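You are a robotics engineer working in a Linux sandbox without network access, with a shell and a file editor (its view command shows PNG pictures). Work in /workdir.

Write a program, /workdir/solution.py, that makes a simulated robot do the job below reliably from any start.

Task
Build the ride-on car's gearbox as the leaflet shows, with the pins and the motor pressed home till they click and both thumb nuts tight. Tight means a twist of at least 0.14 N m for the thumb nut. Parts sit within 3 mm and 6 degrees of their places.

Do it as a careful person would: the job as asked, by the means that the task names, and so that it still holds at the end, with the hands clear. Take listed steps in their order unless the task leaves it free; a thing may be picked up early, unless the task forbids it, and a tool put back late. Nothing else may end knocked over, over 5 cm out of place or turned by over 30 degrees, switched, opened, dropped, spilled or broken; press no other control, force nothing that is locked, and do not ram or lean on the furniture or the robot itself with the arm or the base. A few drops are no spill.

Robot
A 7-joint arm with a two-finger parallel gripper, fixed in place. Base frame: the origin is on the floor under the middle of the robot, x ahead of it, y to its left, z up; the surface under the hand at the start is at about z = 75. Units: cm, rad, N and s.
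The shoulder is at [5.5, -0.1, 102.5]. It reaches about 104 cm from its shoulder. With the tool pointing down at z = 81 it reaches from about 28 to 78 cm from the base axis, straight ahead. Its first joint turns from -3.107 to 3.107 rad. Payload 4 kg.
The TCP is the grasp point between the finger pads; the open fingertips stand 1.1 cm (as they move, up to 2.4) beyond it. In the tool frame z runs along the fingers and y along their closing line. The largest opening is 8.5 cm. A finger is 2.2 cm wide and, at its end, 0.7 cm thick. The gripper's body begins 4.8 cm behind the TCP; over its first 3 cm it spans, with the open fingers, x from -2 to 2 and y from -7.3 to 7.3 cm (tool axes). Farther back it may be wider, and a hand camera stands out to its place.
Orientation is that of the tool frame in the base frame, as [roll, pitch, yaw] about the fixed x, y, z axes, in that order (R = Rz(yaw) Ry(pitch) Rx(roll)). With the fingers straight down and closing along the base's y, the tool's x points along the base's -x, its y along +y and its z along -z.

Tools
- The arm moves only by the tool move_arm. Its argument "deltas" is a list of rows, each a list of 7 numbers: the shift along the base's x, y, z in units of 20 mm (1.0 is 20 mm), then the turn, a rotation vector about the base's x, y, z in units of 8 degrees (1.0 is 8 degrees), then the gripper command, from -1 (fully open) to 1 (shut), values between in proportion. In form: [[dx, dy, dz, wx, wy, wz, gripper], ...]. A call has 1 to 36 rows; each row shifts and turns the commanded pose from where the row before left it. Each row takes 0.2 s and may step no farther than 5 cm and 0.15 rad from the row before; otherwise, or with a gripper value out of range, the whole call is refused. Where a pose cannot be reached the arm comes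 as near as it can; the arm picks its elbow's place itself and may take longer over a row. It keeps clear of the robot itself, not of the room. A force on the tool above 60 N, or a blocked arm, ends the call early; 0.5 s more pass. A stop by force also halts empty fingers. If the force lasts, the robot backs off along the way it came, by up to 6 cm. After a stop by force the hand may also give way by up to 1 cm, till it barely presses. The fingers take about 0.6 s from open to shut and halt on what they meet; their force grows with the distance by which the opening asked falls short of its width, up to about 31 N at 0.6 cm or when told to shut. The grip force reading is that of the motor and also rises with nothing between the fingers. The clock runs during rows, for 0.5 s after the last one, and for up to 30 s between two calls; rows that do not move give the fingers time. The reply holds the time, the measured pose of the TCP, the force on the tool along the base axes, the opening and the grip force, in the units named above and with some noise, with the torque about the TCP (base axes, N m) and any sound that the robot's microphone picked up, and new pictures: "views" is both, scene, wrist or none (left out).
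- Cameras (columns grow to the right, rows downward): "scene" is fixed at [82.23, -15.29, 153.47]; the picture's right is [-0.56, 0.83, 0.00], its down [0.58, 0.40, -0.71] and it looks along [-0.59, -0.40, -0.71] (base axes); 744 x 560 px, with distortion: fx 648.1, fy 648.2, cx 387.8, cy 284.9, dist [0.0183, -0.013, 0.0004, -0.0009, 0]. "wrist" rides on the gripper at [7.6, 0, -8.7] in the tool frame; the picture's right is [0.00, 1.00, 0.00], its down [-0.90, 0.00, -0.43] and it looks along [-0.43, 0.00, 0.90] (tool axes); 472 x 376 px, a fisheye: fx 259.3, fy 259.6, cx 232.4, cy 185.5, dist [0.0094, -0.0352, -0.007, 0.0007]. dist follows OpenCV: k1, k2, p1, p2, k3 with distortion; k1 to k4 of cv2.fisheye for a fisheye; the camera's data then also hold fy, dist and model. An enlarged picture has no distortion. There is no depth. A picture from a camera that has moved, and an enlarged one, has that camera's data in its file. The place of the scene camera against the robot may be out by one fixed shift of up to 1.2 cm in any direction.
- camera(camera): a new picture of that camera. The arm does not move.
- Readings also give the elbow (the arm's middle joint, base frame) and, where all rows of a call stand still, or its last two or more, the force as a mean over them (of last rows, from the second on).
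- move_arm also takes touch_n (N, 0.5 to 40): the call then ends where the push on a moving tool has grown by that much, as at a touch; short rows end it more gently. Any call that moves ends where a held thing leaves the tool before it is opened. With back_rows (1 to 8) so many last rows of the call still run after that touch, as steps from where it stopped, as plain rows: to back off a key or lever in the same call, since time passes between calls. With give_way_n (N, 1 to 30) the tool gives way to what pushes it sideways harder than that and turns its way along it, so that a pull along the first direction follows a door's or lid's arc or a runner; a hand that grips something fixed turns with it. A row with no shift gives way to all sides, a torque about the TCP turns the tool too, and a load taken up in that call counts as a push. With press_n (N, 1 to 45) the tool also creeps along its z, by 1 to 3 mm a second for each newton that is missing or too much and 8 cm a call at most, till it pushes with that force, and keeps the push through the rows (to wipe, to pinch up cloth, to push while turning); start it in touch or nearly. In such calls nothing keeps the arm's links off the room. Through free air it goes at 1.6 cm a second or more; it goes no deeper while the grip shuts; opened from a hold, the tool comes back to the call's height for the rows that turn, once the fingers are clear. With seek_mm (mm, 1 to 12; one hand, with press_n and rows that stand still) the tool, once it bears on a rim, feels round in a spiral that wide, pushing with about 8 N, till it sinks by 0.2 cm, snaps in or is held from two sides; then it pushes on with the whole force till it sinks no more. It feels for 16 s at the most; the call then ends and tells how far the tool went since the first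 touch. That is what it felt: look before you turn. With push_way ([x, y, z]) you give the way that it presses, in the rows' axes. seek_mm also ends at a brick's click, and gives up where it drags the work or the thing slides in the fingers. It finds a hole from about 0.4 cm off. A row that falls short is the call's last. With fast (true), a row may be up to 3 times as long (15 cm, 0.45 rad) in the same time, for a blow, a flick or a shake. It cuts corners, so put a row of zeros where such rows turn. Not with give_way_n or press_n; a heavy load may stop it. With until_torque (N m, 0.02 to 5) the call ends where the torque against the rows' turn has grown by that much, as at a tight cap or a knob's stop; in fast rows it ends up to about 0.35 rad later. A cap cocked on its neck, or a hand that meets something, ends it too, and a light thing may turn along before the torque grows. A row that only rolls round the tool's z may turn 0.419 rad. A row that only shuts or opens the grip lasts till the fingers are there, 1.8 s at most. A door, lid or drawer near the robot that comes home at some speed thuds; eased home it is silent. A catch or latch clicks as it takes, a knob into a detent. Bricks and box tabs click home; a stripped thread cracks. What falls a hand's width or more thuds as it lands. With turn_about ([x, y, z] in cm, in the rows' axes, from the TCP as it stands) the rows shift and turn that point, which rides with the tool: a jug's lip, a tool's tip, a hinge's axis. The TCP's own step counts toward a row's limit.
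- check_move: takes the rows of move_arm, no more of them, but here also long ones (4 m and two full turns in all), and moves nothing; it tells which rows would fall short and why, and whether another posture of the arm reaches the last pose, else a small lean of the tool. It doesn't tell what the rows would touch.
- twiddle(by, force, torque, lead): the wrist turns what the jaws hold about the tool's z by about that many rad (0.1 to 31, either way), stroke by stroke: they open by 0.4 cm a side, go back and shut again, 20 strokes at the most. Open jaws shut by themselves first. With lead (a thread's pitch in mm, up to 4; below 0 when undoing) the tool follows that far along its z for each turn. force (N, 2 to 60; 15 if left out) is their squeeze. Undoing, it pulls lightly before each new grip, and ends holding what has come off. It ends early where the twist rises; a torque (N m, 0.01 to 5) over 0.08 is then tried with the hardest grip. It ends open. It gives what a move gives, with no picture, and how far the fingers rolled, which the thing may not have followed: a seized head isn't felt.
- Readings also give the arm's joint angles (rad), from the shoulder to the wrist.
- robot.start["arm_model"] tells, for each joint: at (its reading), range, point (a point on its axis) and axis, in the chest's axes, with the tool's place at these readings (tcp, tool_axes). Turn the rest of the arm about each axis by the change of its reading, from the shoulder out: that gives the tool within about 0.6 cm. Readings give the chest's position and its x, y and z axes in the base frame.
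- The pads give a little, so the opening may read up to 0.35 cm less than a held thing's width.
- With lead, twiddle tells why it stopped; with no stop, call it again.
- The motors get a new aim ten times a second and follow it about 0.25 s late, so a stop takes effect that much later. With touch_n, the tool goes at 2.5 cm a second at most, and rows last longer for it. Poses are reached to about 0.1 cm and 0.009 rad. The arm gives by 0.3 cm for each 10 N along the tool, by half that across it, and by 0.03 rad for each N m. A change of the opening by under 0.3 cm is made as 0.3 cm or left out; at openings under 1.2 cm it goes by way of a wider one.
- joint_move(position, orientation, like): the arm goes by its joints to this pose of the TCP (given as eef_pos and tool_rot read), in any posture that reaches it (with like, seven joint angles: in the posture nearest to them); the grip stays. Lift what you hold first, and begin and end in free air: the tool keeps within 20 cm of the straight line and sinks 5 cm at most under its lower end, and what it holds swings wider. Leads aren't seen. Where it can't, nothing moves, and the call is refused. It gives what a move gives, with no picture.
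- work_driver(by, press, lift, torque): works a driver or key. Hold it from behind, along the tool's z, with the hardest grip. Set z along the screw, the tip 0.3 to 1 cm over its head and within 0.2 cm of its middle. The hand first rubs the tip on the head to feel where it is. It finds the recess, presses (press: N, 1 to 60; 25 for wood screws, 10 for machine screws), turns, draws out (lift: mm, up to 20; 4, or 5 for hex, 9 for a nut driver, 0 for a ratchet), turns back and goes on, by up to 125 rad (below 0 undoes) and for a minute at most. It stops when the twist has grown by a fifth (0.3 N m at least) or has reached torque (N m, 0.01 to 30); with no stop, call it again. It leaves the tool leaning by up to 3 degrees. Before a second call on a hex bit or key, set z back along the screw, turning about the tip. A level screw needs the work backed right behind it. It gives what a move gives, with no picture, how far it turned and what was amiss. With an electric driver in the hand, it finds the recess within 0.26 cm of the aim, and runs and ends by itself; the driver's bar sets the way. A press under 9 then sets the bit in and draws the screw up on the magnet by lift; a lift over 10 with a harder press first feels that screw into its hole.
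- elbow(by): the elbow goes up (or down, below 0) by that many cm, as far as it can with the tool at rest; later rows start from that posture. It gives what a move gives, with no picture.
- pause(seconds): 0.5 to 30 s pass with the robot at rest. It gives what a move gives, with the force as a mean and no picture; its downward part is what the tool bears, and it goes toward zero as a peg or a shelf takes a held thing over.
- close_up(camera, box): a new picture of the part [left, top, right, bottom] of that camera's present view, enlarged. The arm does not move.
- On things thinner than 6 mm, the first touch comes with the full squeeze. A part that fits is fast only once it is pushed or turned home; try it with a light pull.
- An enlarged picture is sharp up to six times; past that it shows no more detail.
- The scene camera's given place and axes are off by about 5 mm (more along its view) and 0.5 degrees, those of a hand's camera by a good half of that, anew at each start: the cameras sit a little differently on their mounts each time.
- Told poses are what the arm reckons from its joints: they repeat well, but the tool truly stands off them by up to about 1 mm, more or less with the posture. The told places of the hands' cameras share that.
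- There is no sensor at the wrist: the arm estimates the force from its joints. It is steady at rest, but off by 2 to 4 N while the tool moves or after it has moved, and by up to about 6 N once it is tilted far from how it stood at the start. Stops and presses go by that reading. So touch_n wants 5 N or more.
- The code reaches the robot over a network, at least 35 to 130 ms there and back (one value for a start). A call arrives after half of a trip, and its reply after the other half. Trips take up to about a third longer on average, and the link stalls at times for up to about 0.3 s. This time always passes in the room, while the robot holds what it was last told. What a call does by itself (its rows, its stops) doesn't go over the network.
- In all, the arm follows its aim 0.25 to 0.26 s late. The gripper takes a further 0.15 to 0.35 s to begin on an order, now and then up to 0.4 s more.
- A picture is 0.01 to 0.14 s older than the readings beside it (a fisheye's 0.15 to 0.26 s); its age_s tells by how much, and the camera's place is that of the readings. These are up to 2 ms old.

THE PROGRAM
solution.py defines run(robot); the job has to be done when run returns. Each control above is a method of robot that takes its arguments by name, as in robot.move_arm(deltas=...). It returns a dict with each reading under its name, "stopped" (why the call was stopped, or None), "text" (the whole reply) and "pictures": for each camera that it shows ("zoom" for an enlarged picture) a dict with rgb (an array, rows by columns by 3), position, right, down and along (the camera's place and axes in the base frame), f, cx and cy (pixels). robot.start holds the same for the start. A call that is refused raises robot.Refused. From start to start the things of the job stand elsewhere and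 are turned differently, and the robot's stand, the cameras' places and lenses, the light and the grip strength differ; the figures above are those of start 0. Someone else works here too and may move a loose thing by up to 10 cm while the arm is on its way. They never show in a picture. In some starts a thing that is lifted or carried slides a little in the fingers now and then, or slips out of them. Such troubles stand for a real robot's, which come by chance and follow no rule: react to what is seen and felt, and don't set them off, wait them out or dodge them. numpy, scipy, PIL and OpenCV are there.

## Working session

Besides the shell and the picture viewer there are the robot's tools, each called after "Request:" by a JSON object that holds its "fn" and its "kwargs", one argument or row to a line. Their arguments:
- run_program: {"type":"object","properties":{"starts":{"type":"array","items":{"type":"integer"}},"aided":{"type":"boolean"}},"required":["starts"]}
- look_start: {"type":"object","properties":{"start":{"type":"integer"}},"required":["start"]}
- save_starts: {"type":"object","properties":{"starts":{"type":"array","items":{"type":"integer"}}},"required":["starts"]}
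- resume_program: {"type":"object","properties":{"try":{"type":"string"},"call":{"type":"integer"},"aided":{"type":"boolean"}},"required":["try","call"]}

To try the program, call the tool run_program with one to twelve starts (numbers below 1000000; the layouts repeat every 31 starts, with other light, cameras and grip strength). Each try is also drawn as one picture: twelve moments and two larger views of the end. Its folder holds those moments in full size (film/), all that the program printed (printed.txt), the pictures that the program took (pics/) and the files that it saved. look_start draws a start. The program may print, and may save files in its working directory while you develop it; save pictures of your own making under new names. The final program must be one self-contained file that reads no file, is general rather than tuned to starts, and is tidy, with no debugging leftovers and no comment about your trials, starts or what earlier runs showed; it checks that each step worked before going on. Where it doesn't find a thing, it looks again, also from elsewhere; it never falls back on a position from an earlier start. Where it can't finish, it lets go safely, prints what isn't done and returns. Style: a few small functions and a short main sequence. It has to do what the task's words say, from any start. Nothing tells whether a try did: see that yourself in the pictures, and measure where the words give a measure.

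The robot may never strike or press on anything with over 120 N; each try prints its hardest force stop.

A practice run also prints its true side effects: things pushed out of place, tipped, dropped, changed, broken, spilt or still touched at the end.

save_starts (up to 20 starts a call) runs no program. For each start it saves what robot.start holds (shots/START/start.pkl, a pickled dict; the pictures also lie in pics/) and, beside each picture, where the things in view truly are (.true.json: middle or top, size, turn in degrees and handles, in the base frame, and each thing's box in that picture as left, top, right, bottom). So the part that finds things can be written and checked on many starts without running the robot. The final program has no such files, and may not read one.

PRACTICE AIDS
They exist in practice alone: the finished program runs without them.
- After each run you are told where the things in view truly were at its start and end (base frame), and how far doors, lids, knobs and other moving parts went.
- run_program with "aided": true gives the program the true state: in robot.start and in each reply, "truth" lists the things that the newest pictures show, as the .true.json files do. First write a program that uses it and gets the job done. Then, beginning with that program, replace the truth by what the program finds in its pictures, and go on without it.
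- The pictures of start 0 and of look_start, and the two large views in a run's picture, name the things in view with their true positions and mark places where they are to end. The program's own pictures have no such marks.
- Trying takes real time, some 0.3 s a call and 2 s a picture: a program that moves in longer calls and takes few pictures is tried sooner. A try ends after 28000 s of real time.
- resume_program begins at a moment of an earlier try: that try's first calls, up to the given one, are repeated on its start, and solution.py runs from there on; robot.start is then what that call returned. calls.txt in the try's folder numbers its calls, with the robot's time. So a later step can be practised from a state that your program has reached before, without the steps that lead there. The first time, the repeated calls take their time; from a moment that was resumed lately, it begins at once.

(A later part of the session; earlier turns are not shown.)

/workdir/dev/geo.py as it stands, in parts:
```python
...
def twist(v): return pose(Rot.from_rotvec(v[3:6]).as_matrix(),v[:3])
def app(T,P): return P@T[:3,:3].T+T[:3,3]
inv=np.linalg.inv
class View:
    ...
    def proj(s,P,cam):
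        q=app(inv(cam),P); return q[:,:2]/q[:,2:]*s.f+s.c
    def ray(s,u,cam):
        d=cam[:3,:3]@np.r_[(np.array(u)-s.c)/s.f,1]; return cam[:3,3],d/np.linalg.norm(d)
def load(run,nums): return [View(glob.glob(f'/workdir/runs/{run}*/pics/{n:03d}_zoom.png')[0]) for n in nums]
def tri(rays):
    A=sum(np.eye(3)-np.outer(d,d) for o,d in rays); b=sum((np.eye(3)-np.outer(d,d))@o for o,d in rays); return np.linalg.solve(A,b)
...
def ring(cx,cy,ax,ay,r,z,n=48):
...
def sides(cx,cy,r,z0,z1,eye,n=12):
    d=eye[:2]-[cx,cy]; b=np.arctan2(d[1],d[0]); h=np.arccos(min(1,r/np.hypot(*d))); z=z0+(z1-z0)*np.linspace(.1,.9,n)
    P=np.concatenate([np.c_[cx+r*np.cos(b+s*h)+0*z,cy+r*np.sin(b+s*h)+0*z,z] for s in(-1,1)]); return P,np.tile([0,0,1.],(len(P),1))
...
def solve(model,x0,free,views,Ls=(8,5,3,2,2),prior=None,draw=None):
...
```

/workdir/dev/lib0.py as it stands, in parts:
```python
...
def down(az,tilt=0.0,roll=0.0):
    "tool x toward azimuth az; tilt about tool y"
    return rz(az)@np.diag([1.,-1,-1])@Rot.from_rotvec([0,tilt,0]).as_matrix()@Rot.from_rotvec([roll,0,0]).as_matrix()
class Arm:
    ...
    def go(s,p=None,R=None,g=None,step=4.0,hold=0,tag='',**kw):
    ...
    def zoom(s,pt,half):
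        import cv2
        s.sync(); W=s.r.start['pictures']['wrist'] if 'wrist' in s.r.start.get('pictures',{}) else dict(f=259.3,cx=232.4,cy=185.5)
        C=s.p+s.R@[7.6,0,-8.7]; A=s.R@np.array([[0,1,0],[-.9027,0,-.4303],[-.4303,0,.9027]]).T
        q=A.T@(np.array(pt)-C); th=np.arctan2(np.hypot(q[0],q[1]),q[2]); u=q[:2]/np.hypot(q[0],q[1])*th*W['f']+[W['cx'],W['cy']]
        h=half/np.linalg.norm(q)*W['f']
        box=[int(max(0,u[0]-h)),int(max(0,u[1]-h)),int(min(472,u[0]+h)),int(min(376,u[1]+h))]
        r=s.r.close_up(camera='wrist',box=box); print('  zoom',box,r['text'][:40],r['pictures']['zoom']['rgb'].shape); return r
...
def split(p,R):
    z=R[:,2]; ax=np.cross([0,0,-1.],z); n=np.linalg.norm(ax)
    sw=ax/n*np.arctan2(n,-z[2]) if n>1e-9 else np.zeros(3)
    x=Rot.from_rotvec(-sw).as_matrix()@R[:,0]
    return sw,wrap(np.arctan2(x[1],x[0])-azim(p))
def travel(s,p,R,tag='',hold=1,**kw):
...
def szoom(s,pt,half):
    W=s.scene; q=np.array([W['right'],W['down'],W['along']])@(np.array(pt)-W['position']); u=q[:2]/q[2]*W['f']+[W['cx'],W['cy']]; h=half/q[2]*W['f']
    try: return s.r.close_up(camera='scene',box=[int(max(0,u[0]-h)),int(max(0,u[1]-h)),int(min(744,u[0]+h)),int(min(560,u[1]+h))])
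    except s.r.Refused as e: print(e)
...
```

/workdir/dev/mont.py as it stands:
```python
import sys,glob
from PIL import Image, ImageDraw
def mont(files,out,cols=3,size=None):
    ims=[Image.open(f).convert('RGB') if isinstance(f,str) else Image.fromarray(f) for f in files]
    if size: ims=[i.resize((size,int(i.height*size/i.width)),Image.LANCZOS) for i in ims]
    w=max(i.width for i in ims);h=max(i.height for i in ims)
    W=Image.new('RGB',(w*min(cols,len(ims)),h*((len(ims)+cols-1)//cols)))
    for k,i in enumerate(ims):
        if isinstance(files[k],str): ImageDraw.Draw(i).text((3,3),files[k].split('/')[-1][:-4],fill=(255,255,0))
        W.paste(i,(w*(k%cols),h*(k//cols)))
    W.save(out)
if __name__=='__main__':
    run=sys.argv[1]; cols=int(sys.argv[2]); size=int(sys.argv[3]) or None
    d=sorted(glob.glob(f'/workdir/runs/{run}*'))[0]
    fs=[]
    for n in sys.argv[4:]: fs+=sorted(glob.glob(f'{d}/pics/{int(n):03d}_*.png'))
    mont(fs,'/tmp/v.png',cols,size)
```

View /tmp/v.png

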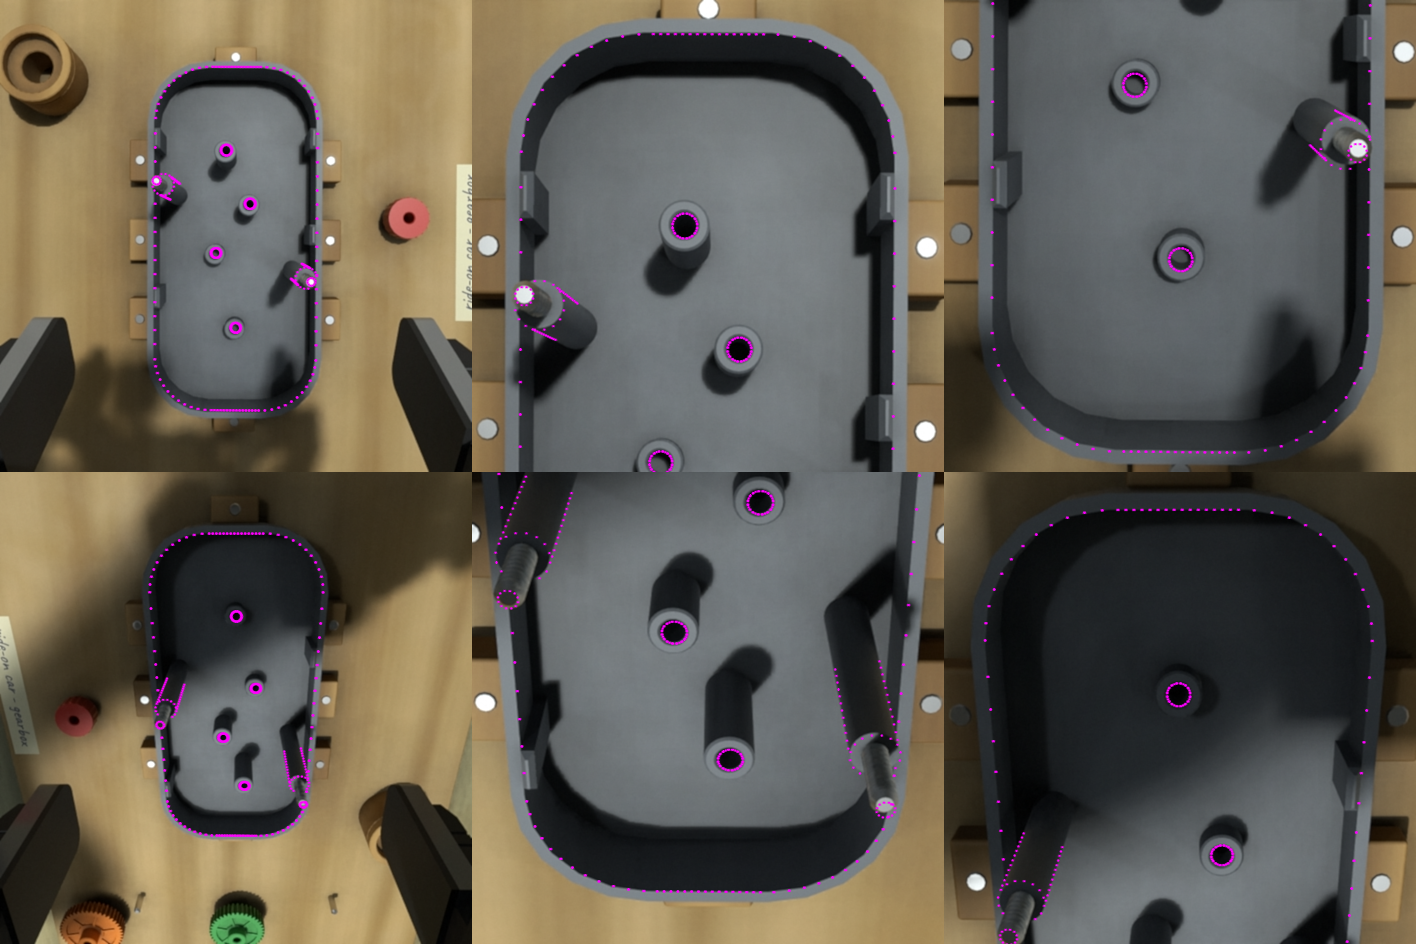

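```bash
cd /workdir/dev; python3 - <<'E'
s=open('g_case.py').read()
s=s[:s.index("fr=[k")]+'''
k=1.02
x.update({'b0x': -4.575*k, 'b0y': -0.004, 'b0z': 1.09, 'b1x': -0.713*k, 'b1y': 1.03*k, 'b1z': 1.09, 'b2x': 1.77*k, 'b2y': -0.694*k, 'b2z': 2.069, 'b3x': 4.25*k, 'b3y': 0.457*k, 'b3z': 3.0, 's0x': -1.566*k, 's0y': -3.029*k, 's0z': 7.05, 's1x': 2.351*k, 's1y': 3.022*k, 's1z': 7.05, 'bo': 0.5, 'bi': 0.262, 'so': 0.157, 'po': 0.463, 'pz': 5.55, 'ax': 5.9, 'ay': 1.34, 'cr': 3.03, 'wz': 2.137, 'wt': .3, 'X': 31.863, 'Y': -55.5, 'rY': 3.1404, 'hx': 0.287, 'hy': -0.208, 'hz': 0.05, 'rx': -0.0047, 'ry': -0.0091, 'rz': 0.0018})
fr=[k for k in x if k not in('Z',)]
x=solve(model,x,fr,V,Ls=(4,3,2,2),draw=[1,2,16],prior=dict(ax=300,cr=30))
'''
open('g_case.py','w').write(s)
E
python3 g_case.py
```

```text
b0 [-4.68538361  0.01932     1.52628128]
b1 [-0.86808655  1.07536429  1.21165289]
b2 [ 1.6242914  -0.67496011  2.50861712]
b3 [4.12084819 0.46226221 3.4666646 ]
s0 [-1.69381178 -2.98303941  7.32591977]
s1 [2.18401909 3.03237824 7.47722876]
median 0.5930303062001095 7931
{'b0x': -4.666, 'b0y': 0.002, 'b0z': 1.06, 'b1x': -0.735, 'b1y': 1.06, 'b1z': 1.058, 'b2x': 1.791, 'b2y': -0.711, 'b2z': 1.999, 'b3x': 4.32, 'b3y': 0.467, 'b3z': 2.917, 's0x': -1.596, 's0y': -3.085, 's0z': 7.009, 's1x': 2.396, 's1y': 3.079, 's1z': 7.05, 'bo': 0.511, 'bi': 0.262, 'so': 0.151, 'po': 0.464, 'pz': 5.52, 'ax': 5.9, 'ay': 1.334, 'cr': 3.048, 'wz': 2.118, 'wt': 0.316, 'X': 31.859, 'Y': -55.5, 'rY': 3.1435, 'hx': 0.274, 'hy': -0.195, 'hz': 0.081, 'rx': -0.0038, 'ry': -0.0084, 'rz': -0.0013}
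```

View /tmp/v.png

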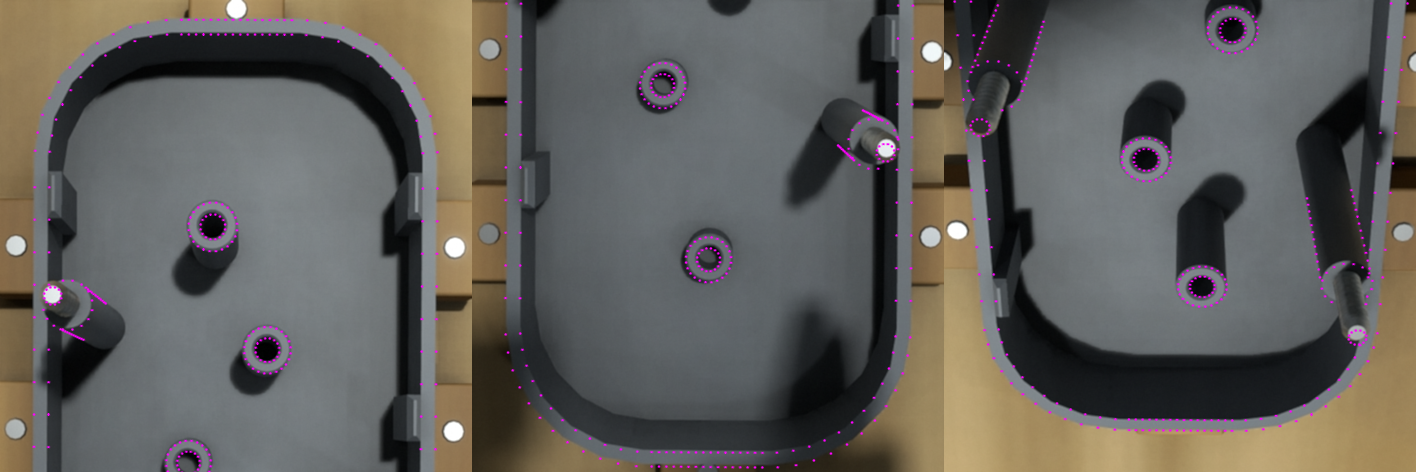

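```bash
cd /workdir/dev; cat > g_parts.py <<'E'
from geo import *
import sys
N={'motor':[4,7,9],'orange':[14,16,19],'output':[23,26,29],'green':[33,36,38],'blue':[43,45,48],'nut':[52,55,57],'cover':[62,64,67],'pin':[74,76]}
C={'motor':(11.4,-37.9),'orange':(-.3,-43.3),'output':(4,-57.6),'green':(17,-57.4),'blue':(33.4,-34.9),'nut':(34.6,-54)}
V={k:load('006_start14',v) for k,v in N.items()}
H=dict(orange=2.6,output=2.0,green=2.4,blue=2.6,nut=1.3)
# hand-eye from hole centres
pix={'orange':[(181,201),(181,270)],'output':[(179,198),(186,233)],'green':[(182,202),(180,266)],'blue':[(181,198),(180,268)],'nut':[(175,203),(180,241)]}
he='hx hy hz rx ry rz'.split()
def res(y):
    r=[]
    for k,ps in pix.items():
        for v,p in zip(V[k],ps): r+=list(v.proj(np.array([[*C[k],76.4+H[k]]]),v.told@twist(y))[0]-np.array(p)*472/380)
    return np.r_[r,y[:3]*5,y[3:]*300]
o=least_squares(res,np.zeros(6)); print(o.x,o.fun.round(1))
x={k:v for k,v in zip(he,o.x)}
names=list(H); views=[v for k in names for v in V[k]]
for k in names: x.update({k+'X':C[k][0],k+'Y':C[k][1],k+'H':H[k],k+'hole':.3})
x.update(orangehub=.62,outputhub=1.0,greenhub=.62,bluehub=.62,nuthub=1.08,orangeW=1.8,greenW=1.6,blueW=1.8,outputW=.8,nutW=.3,orangerec=1.7,greenrec=1.4,bluerec=2.0,outputrec=2.88,nutrec=0)
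def model(x,i,v):
    k=names[i//3]
    def fn(eye):
        c=[ring(0,0,0,0,x[k+'hole'],x[k+'H'],24),ring(0,0,0,0,x[k+'hub'],x[k+'H'],36),ring(0,0,0,0,x[k+'hub'],x[k+'W'],36),sides(0,0,x[k+'hub'],x[k+'W'],x[k+'H'],eye,5)]
        if k!='nut': c+=[ring(0,0,0,0,x[k+'rec'],x[k+'W'])]
        return c,[(0,0,0,0,x[k+'hub'],x[k+'W'],x[k+'H'])]
    return v.told@twist([x[k] for k in he]),twist([x[k+'X'],x[k+'Y'],76.4,0,0,0]),fn
x=solve(model,x,list(x),views,Ls=(8,5,3,2),draw=[0,1,4,7,10,13],prior={**{k+'H':100 for k in H}})
import pickle; pickle.dump(x,open('he14.pkl','wb'))
for k in names:
    v=V[k][0]; cam=v.told@twist([x[k] for k in he]); a=np.arange(1024)*2*np.pi/1024; out=[]
    for r in np.arange(1,3.5,.025):
        P=np.c_[x[k+'X']+r*np.cos(a),x[k+'Y']+r*np.sin(a),76.4+(x[k+'W'] if k!='nut' else 1.1)+0*a]; u=v.proj(P,cam).astype(np.float32)
        im=cv2.remap(v.im,u[None,:,0],u[None,:,1],cv2.INTER_LINEAR)[0]; F=np.linalg.norm(np.fft.rfft(im,axis=0),axis=1)/512; out.append((r,F))
    n=np.argmax(sum(F for r,F in out)[15:100]*np.arange(15,100))+15
    print(k,n,[(round(float(r),3),round(float(F[n]),2)) for r,F in out if F[n]>.04])
E
python3 g_parts.py
```

```text
[ 0.09955731 -0.07835105 -0.11940836 -0.00102207  0.00463608  0.00033304] [-0.6 -3.2 -1.3 -1.3  0.2 -0.3 -2.3  1.5  0.1  2.6  1.9  3.   0.1 -0.1
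  0.2 -2.4  2.4  0.9 -1.2 -0.7  0.5 -0.4 -0.6 -0.3  1.4  0.1]
median 0.6580563385527204 1657
{'hx': 0.01, 'hy': -0.028, 'hz': -0.063, 'rx': 0.002, 'ry': 0.0077, 'rz': -0.0051, 'orangeX': -0.321, 'orangeY': -43.285, 'orangeH': 2.611, 'orangehole': 0.274, 'outputX': 3.979, 'outputY': -57.593, 'outputH': 1.985, 'outputhole': 0.258, 'greenX': 16.971, 'greenY': -57.402, 'greenH': 2.352, 'greenhole': 0.262, 'blueX': 33.37, 'blueY': -34.906, 'blueH': 2.608, 'bluehole': 0.268, 'nutX': 34.58, 'nutY': -54.028, 'nutH': 1.299, 'nuthole': 0.281, 'orangehub': 0.651, 'outputhub': 1.043, 'greenhub': 0.627, 'bluehub': 0.651, 'nuthub': 1.074, 'orangeW': 1.729, 'greenW': 1.644, 'blueW': 1.76, 'outputW': 0.807, 'nutW': 0.323, 'orangerec': 1.772, 'greenrec': 1.456, 'bluerec': 2.09, 'outputrec': 2.986, 'nutrec': 0.0}
orange 44 [(2.1, 0.13), (2.125, 0.27), (2.15, 0.43), (2.175, 0.48), (2.2, 0.47), (2.225, 0.44), (2.25, 0.39), (2.275, 0.3), (2.3, 0.2), (2.325, 0.1), (2.9, 0.18), (2.925, 0.22), (2.95, 0.08), (2.975, 0.25), (3.025, 0.22), (3.05, 0.18), (3.1, 0.22), (3.125, 0.24), (3.15, 0.11), (3.175, 0.08), (3.2, 0.07), (3.225, 0.36), (3.25, 0.33), (3.275, 0.15), (3.3, 0.33), (3.325, 0.18), (3.4, 0.1), (3.425, 0.16), (3.45, 0.11), (3.475, 0.05)]
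output 68 [(3.275, 0.11), (3.3, 0.35), (3.325, 0.63), (3.35, 0.79), (3.375, 0.84), (3.4, 0.83), (3.425, 0.8), (3.45, 0.71), (3.475, 0.53)]
green 38 [(1.775, 0.13), (1.8, 0.24), (1.825, 0.3), (1.85, 0.34), (1.875, 0.34), (1.9, 0.33), (1.925, 0.3), (1.95, 0.23), (1.975, 0.13), (2.0, 0.06), (2.25, 0.04), (2.275, 0.04), (2.375, 0.04), (2.4, 0.05), (2.425, 0.04), (2.575, 0.04), (2.6, 0.04), (2.8, 0.04), (2.825, 0.09), (2.85, 0.09), (2.875, 0.13), (2.9, 0.12), (2.925, 0.08), (2.95, 0.08), (2.975, 0.11), (3.0, 0.07), (3.025, 0.15), (3.05, 0.24), (3.075, 0.13), (3.1, 0.1), (3.125, 0.32), (3.15, 0.19), (3.175, 0.27), (3.2, 0.17), (3.225, 0.13), (3.25, 0.28), (3.275, 0.28), (3.3, 0.33), (3.325, 0.12), (3.35, 0.18), (3.375, 0.34), (3.4, 0.32), (3.425, 0.19), (3.45, 0.05), (3.475, 0.07)]
blue 48 [(2.025, 0.04), (2.05, 0.06), (2.075, 0.05), (3.05, 0.16), (3.075, 0.19), (3.1, 0.11), (3.125, 0.15), (3.15, 0.12), (3.175, 0.2), (3.225, 0.17), (3.25, 0.19), (3.275, 0.05), (3.3, 0.13), (3.325, 0.28), (3.35, 0.13), (3.375, 0.21), (3.4, 0.25), (3.425, 0.35), (3.45, 0.11), (3.475, 0.1)]
nut 20 [(2.875, 0.19), (2.9, 0.29), (2.925, 0.24), (2.95, 0.49), (2.975, 0.45), (3.0, 0.23), (3.025, 0.06), (3.05, 0.3), (3.075, 0.46), (3.1, 0.52), (3.125, 0.5), (3.15, 0.42), (3.175, 0.28), (3.2, 0.12), (3.225, 0.04), (3.25, 0.2), (3.275, 0.33), (3.3, 0.26), (3.325, 0.39), (3.35, 0.63), (3.375, 0.92), (3.4, 0.97), (3.425, 0.83), (3.45, 0.57), (3.475, 0.28)]
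```

View /tmp/v.png

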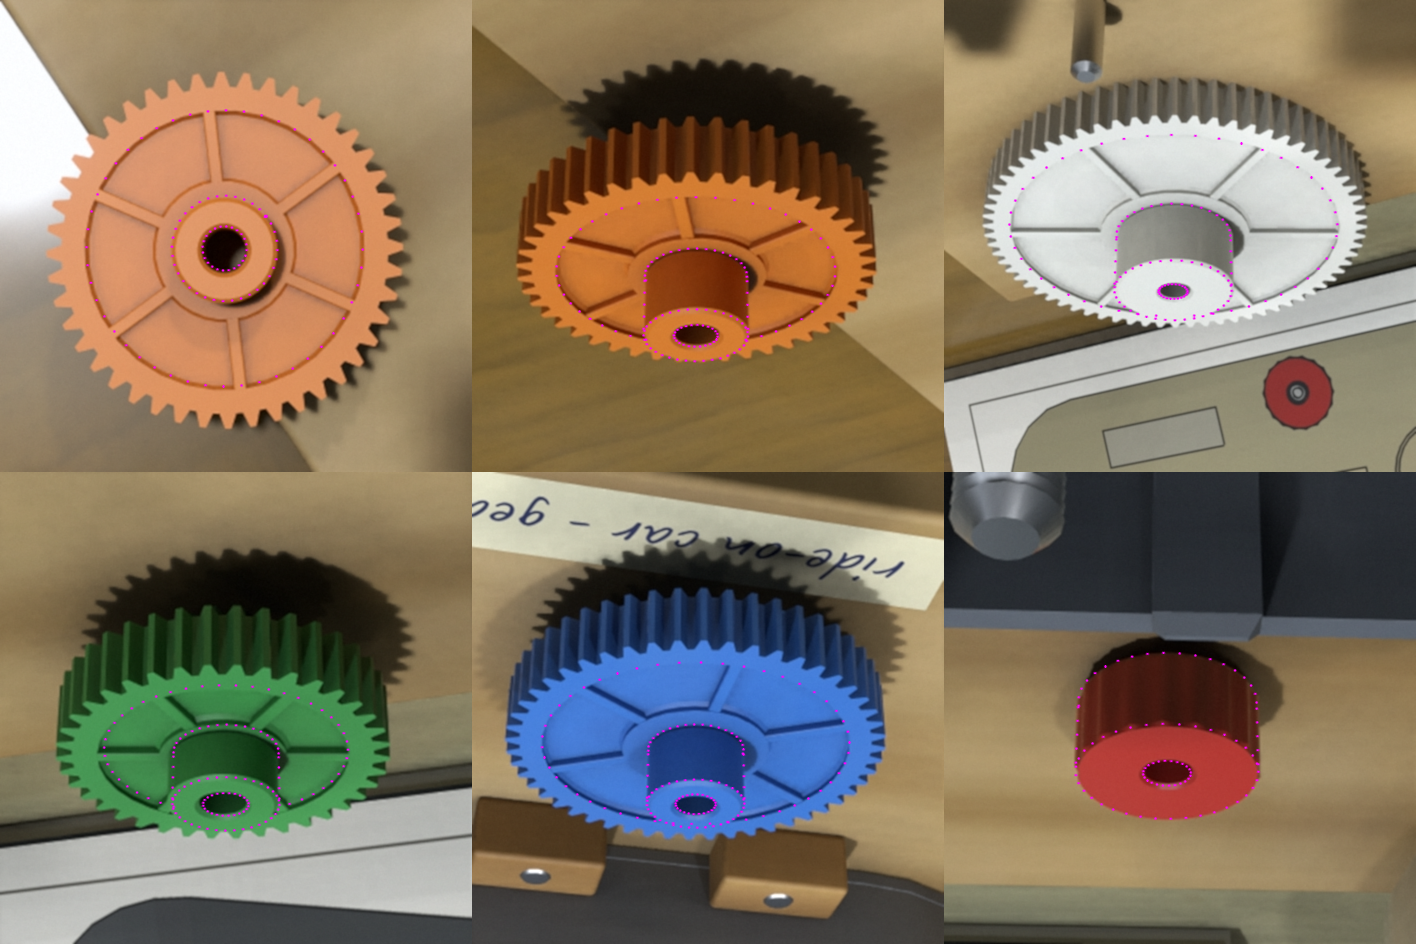

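```bash
cd /workdir/dev; cat > g_cover.py <<'E'
from geo import *
import pickle
h=pickle.load(open('he14.pkl','rb')); he='hx hy hz rx ry rz'.split(); FIX=twist([h[k] for k in he])
V=load('006_start14',[62,64,67])+load('004',[7])
T0=twist([47.2,-59.3,76.4,0,0,np.radians(-9)])
def P(ps): return app(inv(T0),tri([v.ray(np.array(p)*472/380,v.told@FIX) for v,p in zip(V,ps) if p]))
print(P([(241,169),(242,192),(200,150)]),P([(149,235),(154,228),(188,244)]),P([(100,179),(103,200),(116,236)]),P([(289,237),(282,237),(297,164)]))
x=dict(X=47.2,Y=-59.3,Z=76.4,rY=np.radians(-9),top=3.7,h0=.3,cx=6.5,cy=-.6,co=1.75,ci=1.45,cz=4.6,dr=1.6,dz=3.95,ribx=-.3,riby=0,ribl=2.4,ribw=.4,ribz=4.85,ax=5.95,ay=1.35,cr=3.05,s0x=-1.6,s0y=-3.1,s1x=2.4,s1y=3.1,dx=-4.7,
 X2=60.7,Y2=-61.4,Z2=76.4,rY2=np.radians(93))
def model(x,i,v):
    def fn(eye):
        c=[ring(0,0,x['ax'],x['ay'],x['cr'],x['top']),ring(0,0,x['ax'],x['ay'],x['cr'],0),ring(x['s0x'],x['s0y'],0,0,x['h0'],x['top'],16),ring(x['s1x'],x['s1y'],0,0,x['h0'],x['top'],16),
           ring(x['cx'],x['cy'],0,0,x['co'],x['cz']),ring(x['cx'],x['cy'],0,0,x['ci'],x['cz']),ring(x['dx'],0,0,0,x['dr'],x['dz']),ring(x['ribx'],x['riby'],x['ribl'],x['ribw'],.1,x['ribz'],4),ring(x['ribx'],x['riby'],x['ribl'],x['ribw'],.1,x['top'],4)]
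        return c,[(0,0,x['ax'],x['ay'],x['cr'],0,x['top']),(x['cx'],x['cy'],0,0,x['co'],3,x['cz']),(x['ribx'],x['riby'],x['ribl'],x['ribw'],.1,3,x['ribz'])]
    if i==3: return v.told,twist([x['X2'],x['Y2'],x['Z2'],0,0,x['rY2']]),fn
    return v.told@FIX,twist([x['X'],x['Y'],x['Z'],0,0,x['rY']]),fn
v=V[3]; T=twist([60.7,-61.4,76.4,0,0,np.radians(93)])
print(v.proj(app(T,np.array([[-1.6,-3.1,3.7],[2.4,3.1,3.7]])),v.told))
def r(y): return np.r_[(v.proj(app(twist([y[0],y[1],y[2],0,0,y[3]]),np.array([[-1.6,-3.1,3.7],[2.4,3.1,3.7]])),v.told)-[[237,294],[479,197]]).ravel()]
x.update(zip(['X2','Y2','Z2','rY2'],least_squares(r,[60.7,-61.4,76.4,1.62]).x))
x=solve(model,x,['X','Y','rY','top','cx','cy','X2','Y2','Z2','rY2'],V,Ls=(12,8,5))
x=solve(model,x,[k for k in x if k not in('Z','s0x','s0y','s1x','s1y')],V,Ls=(6,4,3,2),draw=[0,2,3],prior={k:10 for k in x})
import shutil; shutil.copy('/tmp/v.png','/tmp/v2.png')
V=load('006_start14',[4,7,9])
x=dict(X=11.4,Y=-37.9,r=1.38,z0=1.75,z1=5.7,z2=6.25,br=.42,bz=6.42,pr=.58,pz=.8)
def model(x,i,v):
    def fn(eye):
        c=[ring(0,0,0,0,x['r'],x[k]) for k in('z0','z1','z2')]+[sides(0,0,x['r'],x['z0'],x['z2'],eye),ring(0,0,0,0,x['br'],x['bz'],24),sides(0,0,x['pr'],0,x['pz'],eye,5),ring(0,0,0,0,x['pr'],0,16)]
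        return c,[(0,0,0,0,x['r'],x['z0'],x['z2']),(0,0,0,0,x['pr'],0,x['pz'])]
    return v.told@FIX,twist([x['X'],x['Y'],76.4,0,0,0]),fn
x=solve(model,x,list(x),V,Ls=(12,8,5,3,2),draw=[0,1,2])
from PIL import Image
a=Image.open('/tmp/v2.png');b=Image.open('/tmp/v.png');W=Image.new('RGB',(1700,1040));W.paste(a.crop((0,0,472,472)),(0,0));W.paste(a.crop((744,0,1216,472)),(472,0));W.paste(a.crop((1488,0,2232,564)),(944,0));W.paste(b,(0,566));W.save('/tmp/v.png')
E
python3 g_cover.py
```

```text
[2.37928678 3.10742372 3.57937191] [-1.58196003 -3.14772556  3.60503601] [-5.53621859 -0.11368438  3.8736518 ] [ 7.03561134 -0.11730674  4.17514032]
[[226.65791188 269.57052456]
 [468.42972644 174.70437921]]
median 1.0436420203318617 1592
{'X': 47.154, 'Y': -59.279, 'rY': -0.1426, 'top': 3.618, 'cx': 6.62, 'cy': -0.232, 'X2': 61.085, 'Y2': -60.598, 'Z2': 76.403, 'rY2': 1.6265}
median 0.5112625484844049 1519
{'X': 47.177, 'Y': -59.295, 'rY': -0.1459, 'top': 3.633, 'h0': 0.226, 'cx': 6.639, 'cy': -0.111, 'co': 1.572, 'ci': 1.557, 'cz': 4.604, 'dr': 1.634, 'dz': 4.062, 'ribx': -0.4976, 'riby': 0.0071, 'ribl': 2.4433, 'ribw': 0.4532, 'ribz': 4.7526, 'ax': 5.928, 'ay': 1.33, 'cr': 3.071, 'dx': -4.695, 'X2': 61.067, 'Y2': -60.6, 'Z2': 76.355, 'rY2': 1.6277}
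median 0.6074236109825791 372
{'X': 11.372, 'Y': -37.897, 'r': 1.3833, 'z0': 1.913, 'z1': 5.856, 'z2': 6.348, 'br': 0.41, 'bz': 6.477, 'pr': 0.541, 'pz': -5.847}/workdir/dev/geo.py:46: RuntimeWarning: invalid value encountered in arccos
  d=eye[:2]-[cx,cy]; b=np.arctan2(d[1],d[0]); h=np.arccos(min(1,r/np.hypot(*d))); z=z0+(z1-z0)*np.linspace(.1,.9,n)
```

View /tmp/v.png

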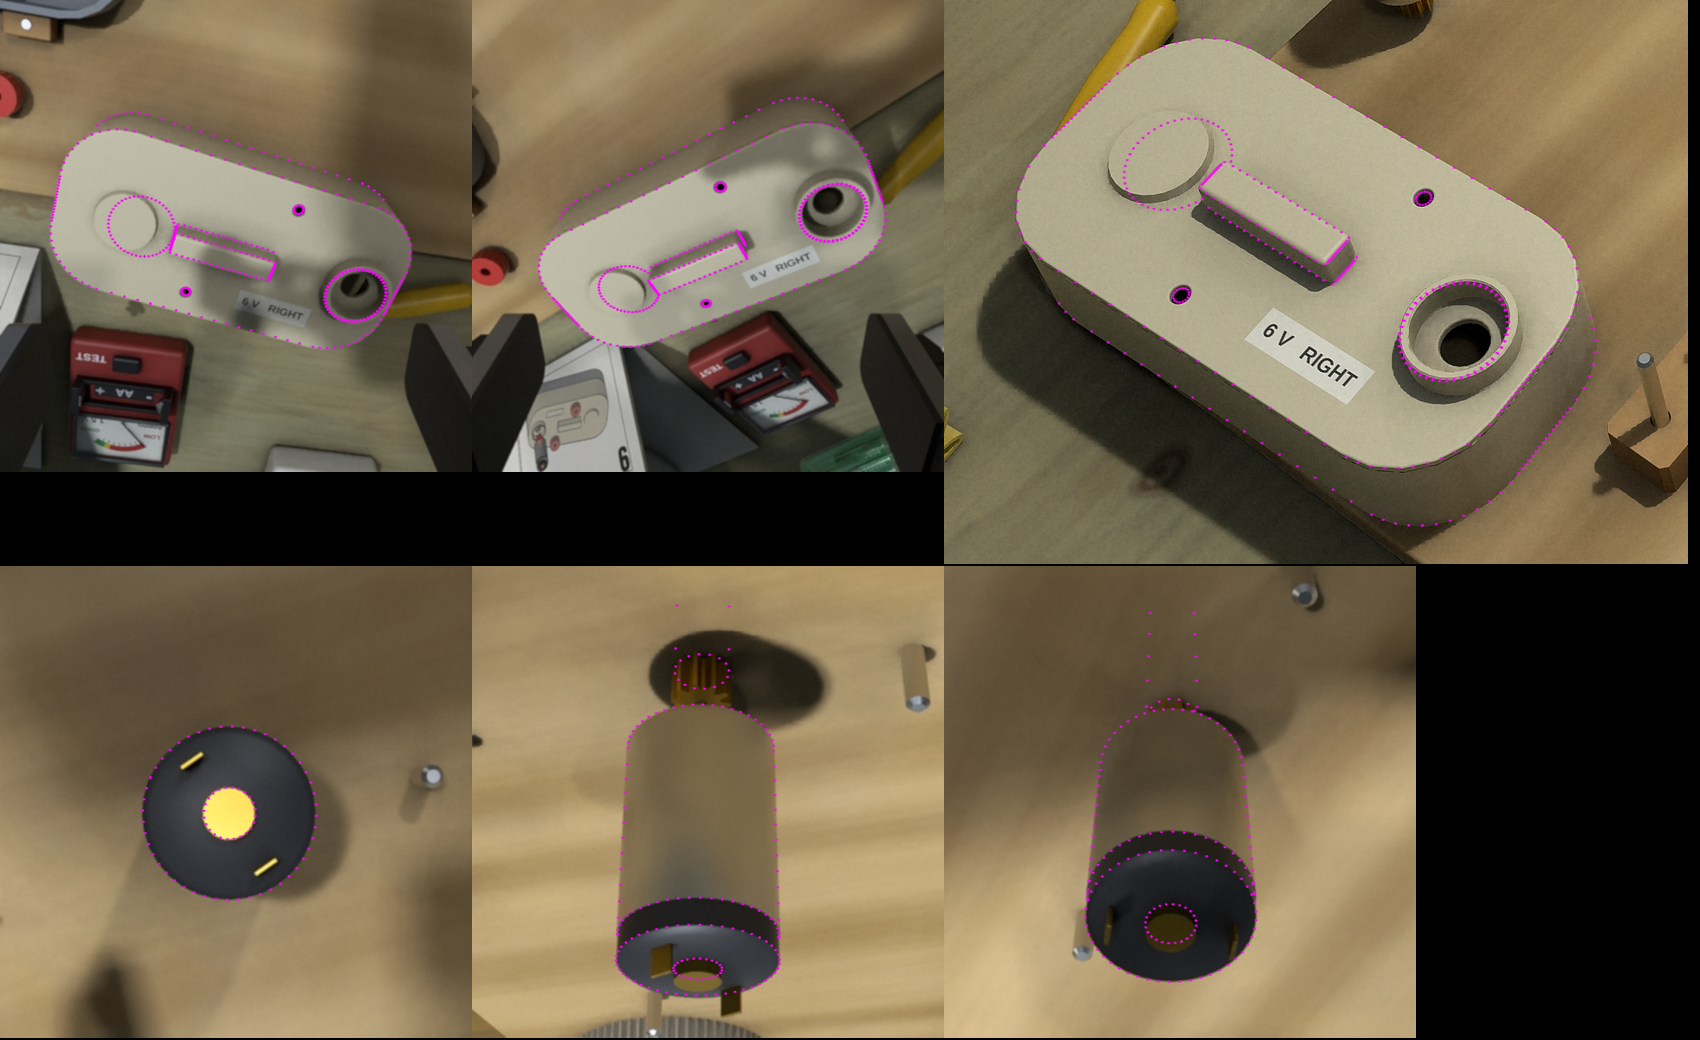

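```bash
cd /workdir/dev; python3 - <<'E'
s=open('g_cover.py').read()
s=s[:s.index("import shutil")]
s=s.replace("cx=6.5,cy=-.6,co=1.75,ci=1.45,cz=4.6,dr=1.6,dz=3.95,ribx=-.3","cx=6.66,cy=-.16,co=1.72,ci=1.43,cz=4.6,dr=1.5,dz=4.0,fr=.75,fz=3.6,ribx=-.5").replace("dx=-4.7","dx=-5.4").replace("top=3.7,h0=.3","top=3.63,h0=.25").replace("rY=np.radians(-9)","rY=-.146").replace(",ring(x['dx']",",ring(x['cx'],x['cy'],0,0,x['fr'],x['fz'],24),ring(x['dx']").replace("(x['cx'],x['cy'],0,0,x['co'],3,x['cz']),","").replace("'top','cx','cy',","").replace("draw=[0,2,3]","draw=[3]").replace("Ls=(6,4,3,2)","Ls=(4,3,3,2)").replace("[ring(0,0,x['ax'],x['ay'],x['cr'],x['top'])","[ring(0,0,x['ax'],x['ay'],x['cr'],x['top'])").replace("(0,0,x['ax'],x['ay'],x['cr'],0,x['top']),(x['ribx']","(0,0,x['ax'],x['ay'],x['cr'],0,3.4),(x['ribx']")
open('g_cover2.py','w').write(s)
E
python3 g_cover2.py
cat > e3.py <<'E'
import sys
def run(robot):
    sys.stdout=open('log.txt','w')
    a=Arm(robot); a.scene=robot.start['pictures']['scene']
    sc=a.scene['position']
    p=np.array([50,-48,90.]); az=np.arctan2(*(sc-p)[1::-1])
    # finger reach at several openings
    a.travel([45,-44,84],down(0.5),tag='pre')
    for w in (8.5,6,4.3,3,2,1.3,0.5,0):
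        a.go(g=1-2*w/8.5,hold=2)
        a.go([45,-44,79.6]); a.go([45,-44,76.5],step=.15,touch_n=6,tag='touch %s'%w); a.go([45,-44,80])
    # side views
    a.travel([50,-40,92],down(az)); 
    for turn in (0,np.pi/2):
        R=down(az+turn); 
        hz=np.array(a.scene['along']); 
        a.travel([50,-40,92],R)
        for w in (8.5,3,0.5):
            a.go(g=1-2*w/8.5,hold=2,tag='w%s'%w); a.szoom(a.p+[0,0,7],12)
            if turn==0: a.zoom(a.p,7)
    sys.stdout.flush()
E
cat lib0.py e3.py > ../solution.py
```

```text
[2.37928678 3.10742372 3.57937191] [-1.58196003 -3.14772556  3.60503601] [-5.53621859 -0.11368438  3.8736518 ] [ 7.03561134 -0.11730674  4.17514032]
[[226.65791188 269.57052456]
 [468.42972644 174.70437921]]
median 0.9050466057206725 1774
{'X': 47.175, 'Y': -59.258, 'rY': -0.1383, 'X2': 61.088, 'Y2': -60.579, 'Z2': 76.381, 'rY2': 1.6275}
median 0.43487170758026605 1747
{'X': 47.177, 'Y': -59.302, 'rY': -0.1449, 'top': 3.623, 'h0': 0.224, 'cx': 6.694, 'cy': 0.041, 'co': 1.69, 'ci': 1.436, 'cz': 4.617, 'dr': 1.495, 'dz': 3.962, 'fr': 0.71, 'fz': 3.586, 'ribx': -0.4963, 'riby': 0.0091, 'ribl': 2.4436, 'ribw': 0.453, 'ribz': 4.7412, 'ax': 5.931, 'ay': 1.334, 'cr': 3.068, 'dx': -5.51, 'X2': 61.074, 'Y2': -60.594, 'Z2': 76.379, 'rY2': 1.6276}
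```

Request:
{"fn": "run_program", "kwargs": {
  "starts": [14]
}}

```text
start 14: the program ran to its end; ended at 78 s after 51 calls; force stops 0; side effects: none; picture: runs/007_start14/film.png
truly, at the start (base frame, cm): output gear middle [4.0, -57.6, 77.4], turned 93.0 degrees; blue gear middle [33.4, -34.9, 77.7], turned 148.0 degrees; orange gear middle [-0.3, -43.3, 77.7], turned 63.0 degrees; green gear middle [17.0, -57.4, 77.6], turned -75.0 degrees; gearbox cover middle [47.2, -59.3, 78.8], turned -9.0 degrees; steel pin middle [58.2, -39.3, 79.0], turned 180.0 degrees; steel pin middle [54.8, -39.3, 79.0], turned 180.0 degrees; steel pin middle [51.4, -39.3, 79.0], turned 180.0 degrees; steel pin middle [48.0, -39.3, 79.0], turned 180.0 degrees; thumb nut middle [63.8, -43.4, 77.0], turned -102.0 degrees; thumb nut middle [34.6, -54.0, 77.0], turned -15.0 degrees; drive motor middle [11.4, -37.9, 79.7], turned 108.0 degrees; gearbox case middle [31.9, -45.5, 79.9], turned 180.0 degrees; gearbox job board middle [32.0, -45.5, 77.1], turned 180.0 degrees
truly, at the end (base frame, cm): output gear middle [4.0, -57.6, 77.4], turned 93.0 degrees; blue gear middle [33.4, -34.9, 77.7], turned 148.0 degrees; orange gear middle [-0.3, -43.3, 77.7], turned 63.0 degrees; green gear middle [17.0, -57.4, 77.6], turned -75.0 degrees; gearbox cover middle [47.2, -59.3, 78.8], turned -9.0 degrees; steel pin middle [58.2, -39.3, 79.0], turned 180.0 degrees; steel pin middle [54.8, -39.3, 79.0], turned 180.0 degrees; steel pin middle [51.4, -39.3, 79.0], turned 180.0 degrees; steel pin middle [48.0, -39.3, 79.0], turned 180.0 degrees; thumb nut middle [63.8, -43.4, 77.0], turned -102.0 degrees; thumb nut middle [34.6, -54.0, 77.0], turned -15.0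 degrees; drive motor middle [11.4, -37.9, 79.7], turned 108.0 degrees; gearbox case middle [31.9, -45.5, 79.9], turned 180.0 degrees; gearbox job board middle [32.0, -45.5, 77.1], turned 180.0 degrees; screwdriver middle [56.3, -64.3, 75.8], turned -160.0 degrees; test button middle [42.0, -70.0, 77.0], slid to -0.0 (shut 0.0, open 0.3)
truly, parts that move: test button slides from 0 (shut) to 3 (open) mm: -0 at the start, -0 to -0 on the way, -0 at the end
```

View /tmp/v.png

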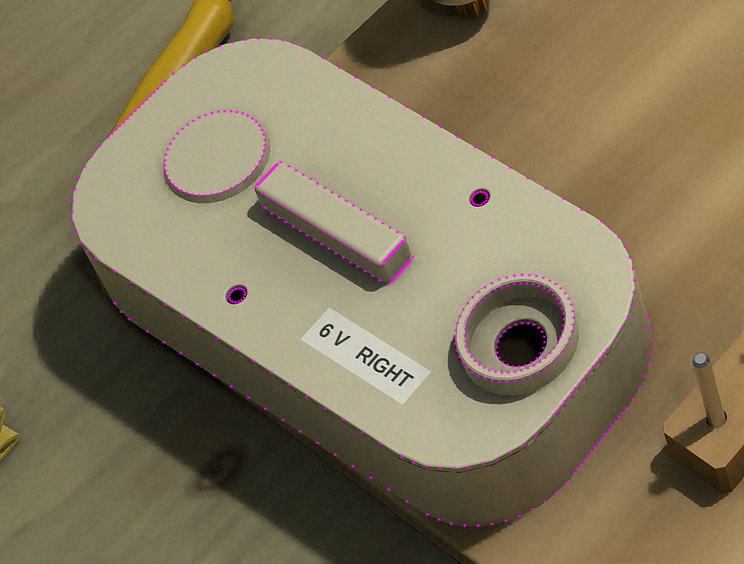

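```bash
cd /workdir; grep -E "^(touch)" runs/007*/log.txt | cut -c1-230; ls runs/007*/pics | grep zoom.png | cut -c1-3 | tr '\n' ' '; python3 dev/mont.py 007 3 500 $(ls runs/007*/pics | grep zoom.png | cut -c1-3 | sed 's/^0*//')
```

```text
touch 8.5 t 12.7 [44.96, -44.04, 77.47] err [-0.04 -0.04  0.97] 0.0020 F [1.0, 2.7, 1.0] T [-0.26, 0.21, 0.09] w 8.51 0.1 stopped in row 18: the force on the tool changed by as much as was asked; the commanded pose now lies on the
touch 6 t 19.2 [45.02, -44.02, 78.29] err [ 0.02 -0.02  1.79] 0.0028 F [-1.2, 1.1, 0.3] T [-0.08, -0.16, 0.09] w 6.0 0.1 stopped in row 13: the force on the tool changed by as much as was asked; the commanded pose now lies on the 
touch 4.3 t 25.1 [45.01, -44.02, 78.59] err [ 0.01 -0.02  2.09] 0.0022 F [1.6, 3.3, -0.6] T [-0.49, 0.41, -0.03] w 4.31 0.0 stopped in row 11: the force on the tool changed by as much as was asked; the commanded pose now lies on t
touch 3 t 30.7 [44.95, -43.97, 78.75] err [-0.05  0.03  2.25] 0.0010 F [-1.2, 1.5, 0.9] T [-0.27, -0.1, 0.19] w 3.0 0.1 stopped in row 8: the force on the tool changed by as much as was asked; the commanded pose now lies on the ro
touch 2 t 36.2 [45.01, -44.04, 78.8] err [ 0.01 -0.04  2.3 ] 0.0000 F [-0.9, 3.2, 1.2] T [-0.52, 0.05, 0.09] w 1.99 0.1 stopped in row 9: the force on the tool changed by as much as was asked; the commanded pose now lies on the ro
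touch 1.3 t 41.8 [45.03, -43.94, 78.82] err [0.03 0.06 2.32] 0.0000 F [-0.3, 1.5, 1.5] T [-0.28, -0.02, 0.07] w 1.31 0.1 stopped in row 8: the force on the tool changed by as much as was asked; the commanded pose now lies on the r
touch 0.5 t 47.4 [45.04, -43.99, 78.82] err [0.04 0.01 2.32] 0.0022 F [0.1, 1.8, -0.4] T [-0.21, 0.21, -0.01] w 0.44 0.0 stopped in row 8: the force on the tool changed by as much as was asked; the commanded pose now lies on the r
touch 0 t 53.1 [45.0, -43.99, 78.78] err [0.   0.01 2.28] 0.0000 F [1.0, 3.0, 0.2] T [-0.37, 0.25, -0.06] w 0.0 31.2 stopped in row 10: the force on the tool changed by as much as was asked; the commanded pose now lies on the row'
047 048 051 052 054 055 059 061 064 
```

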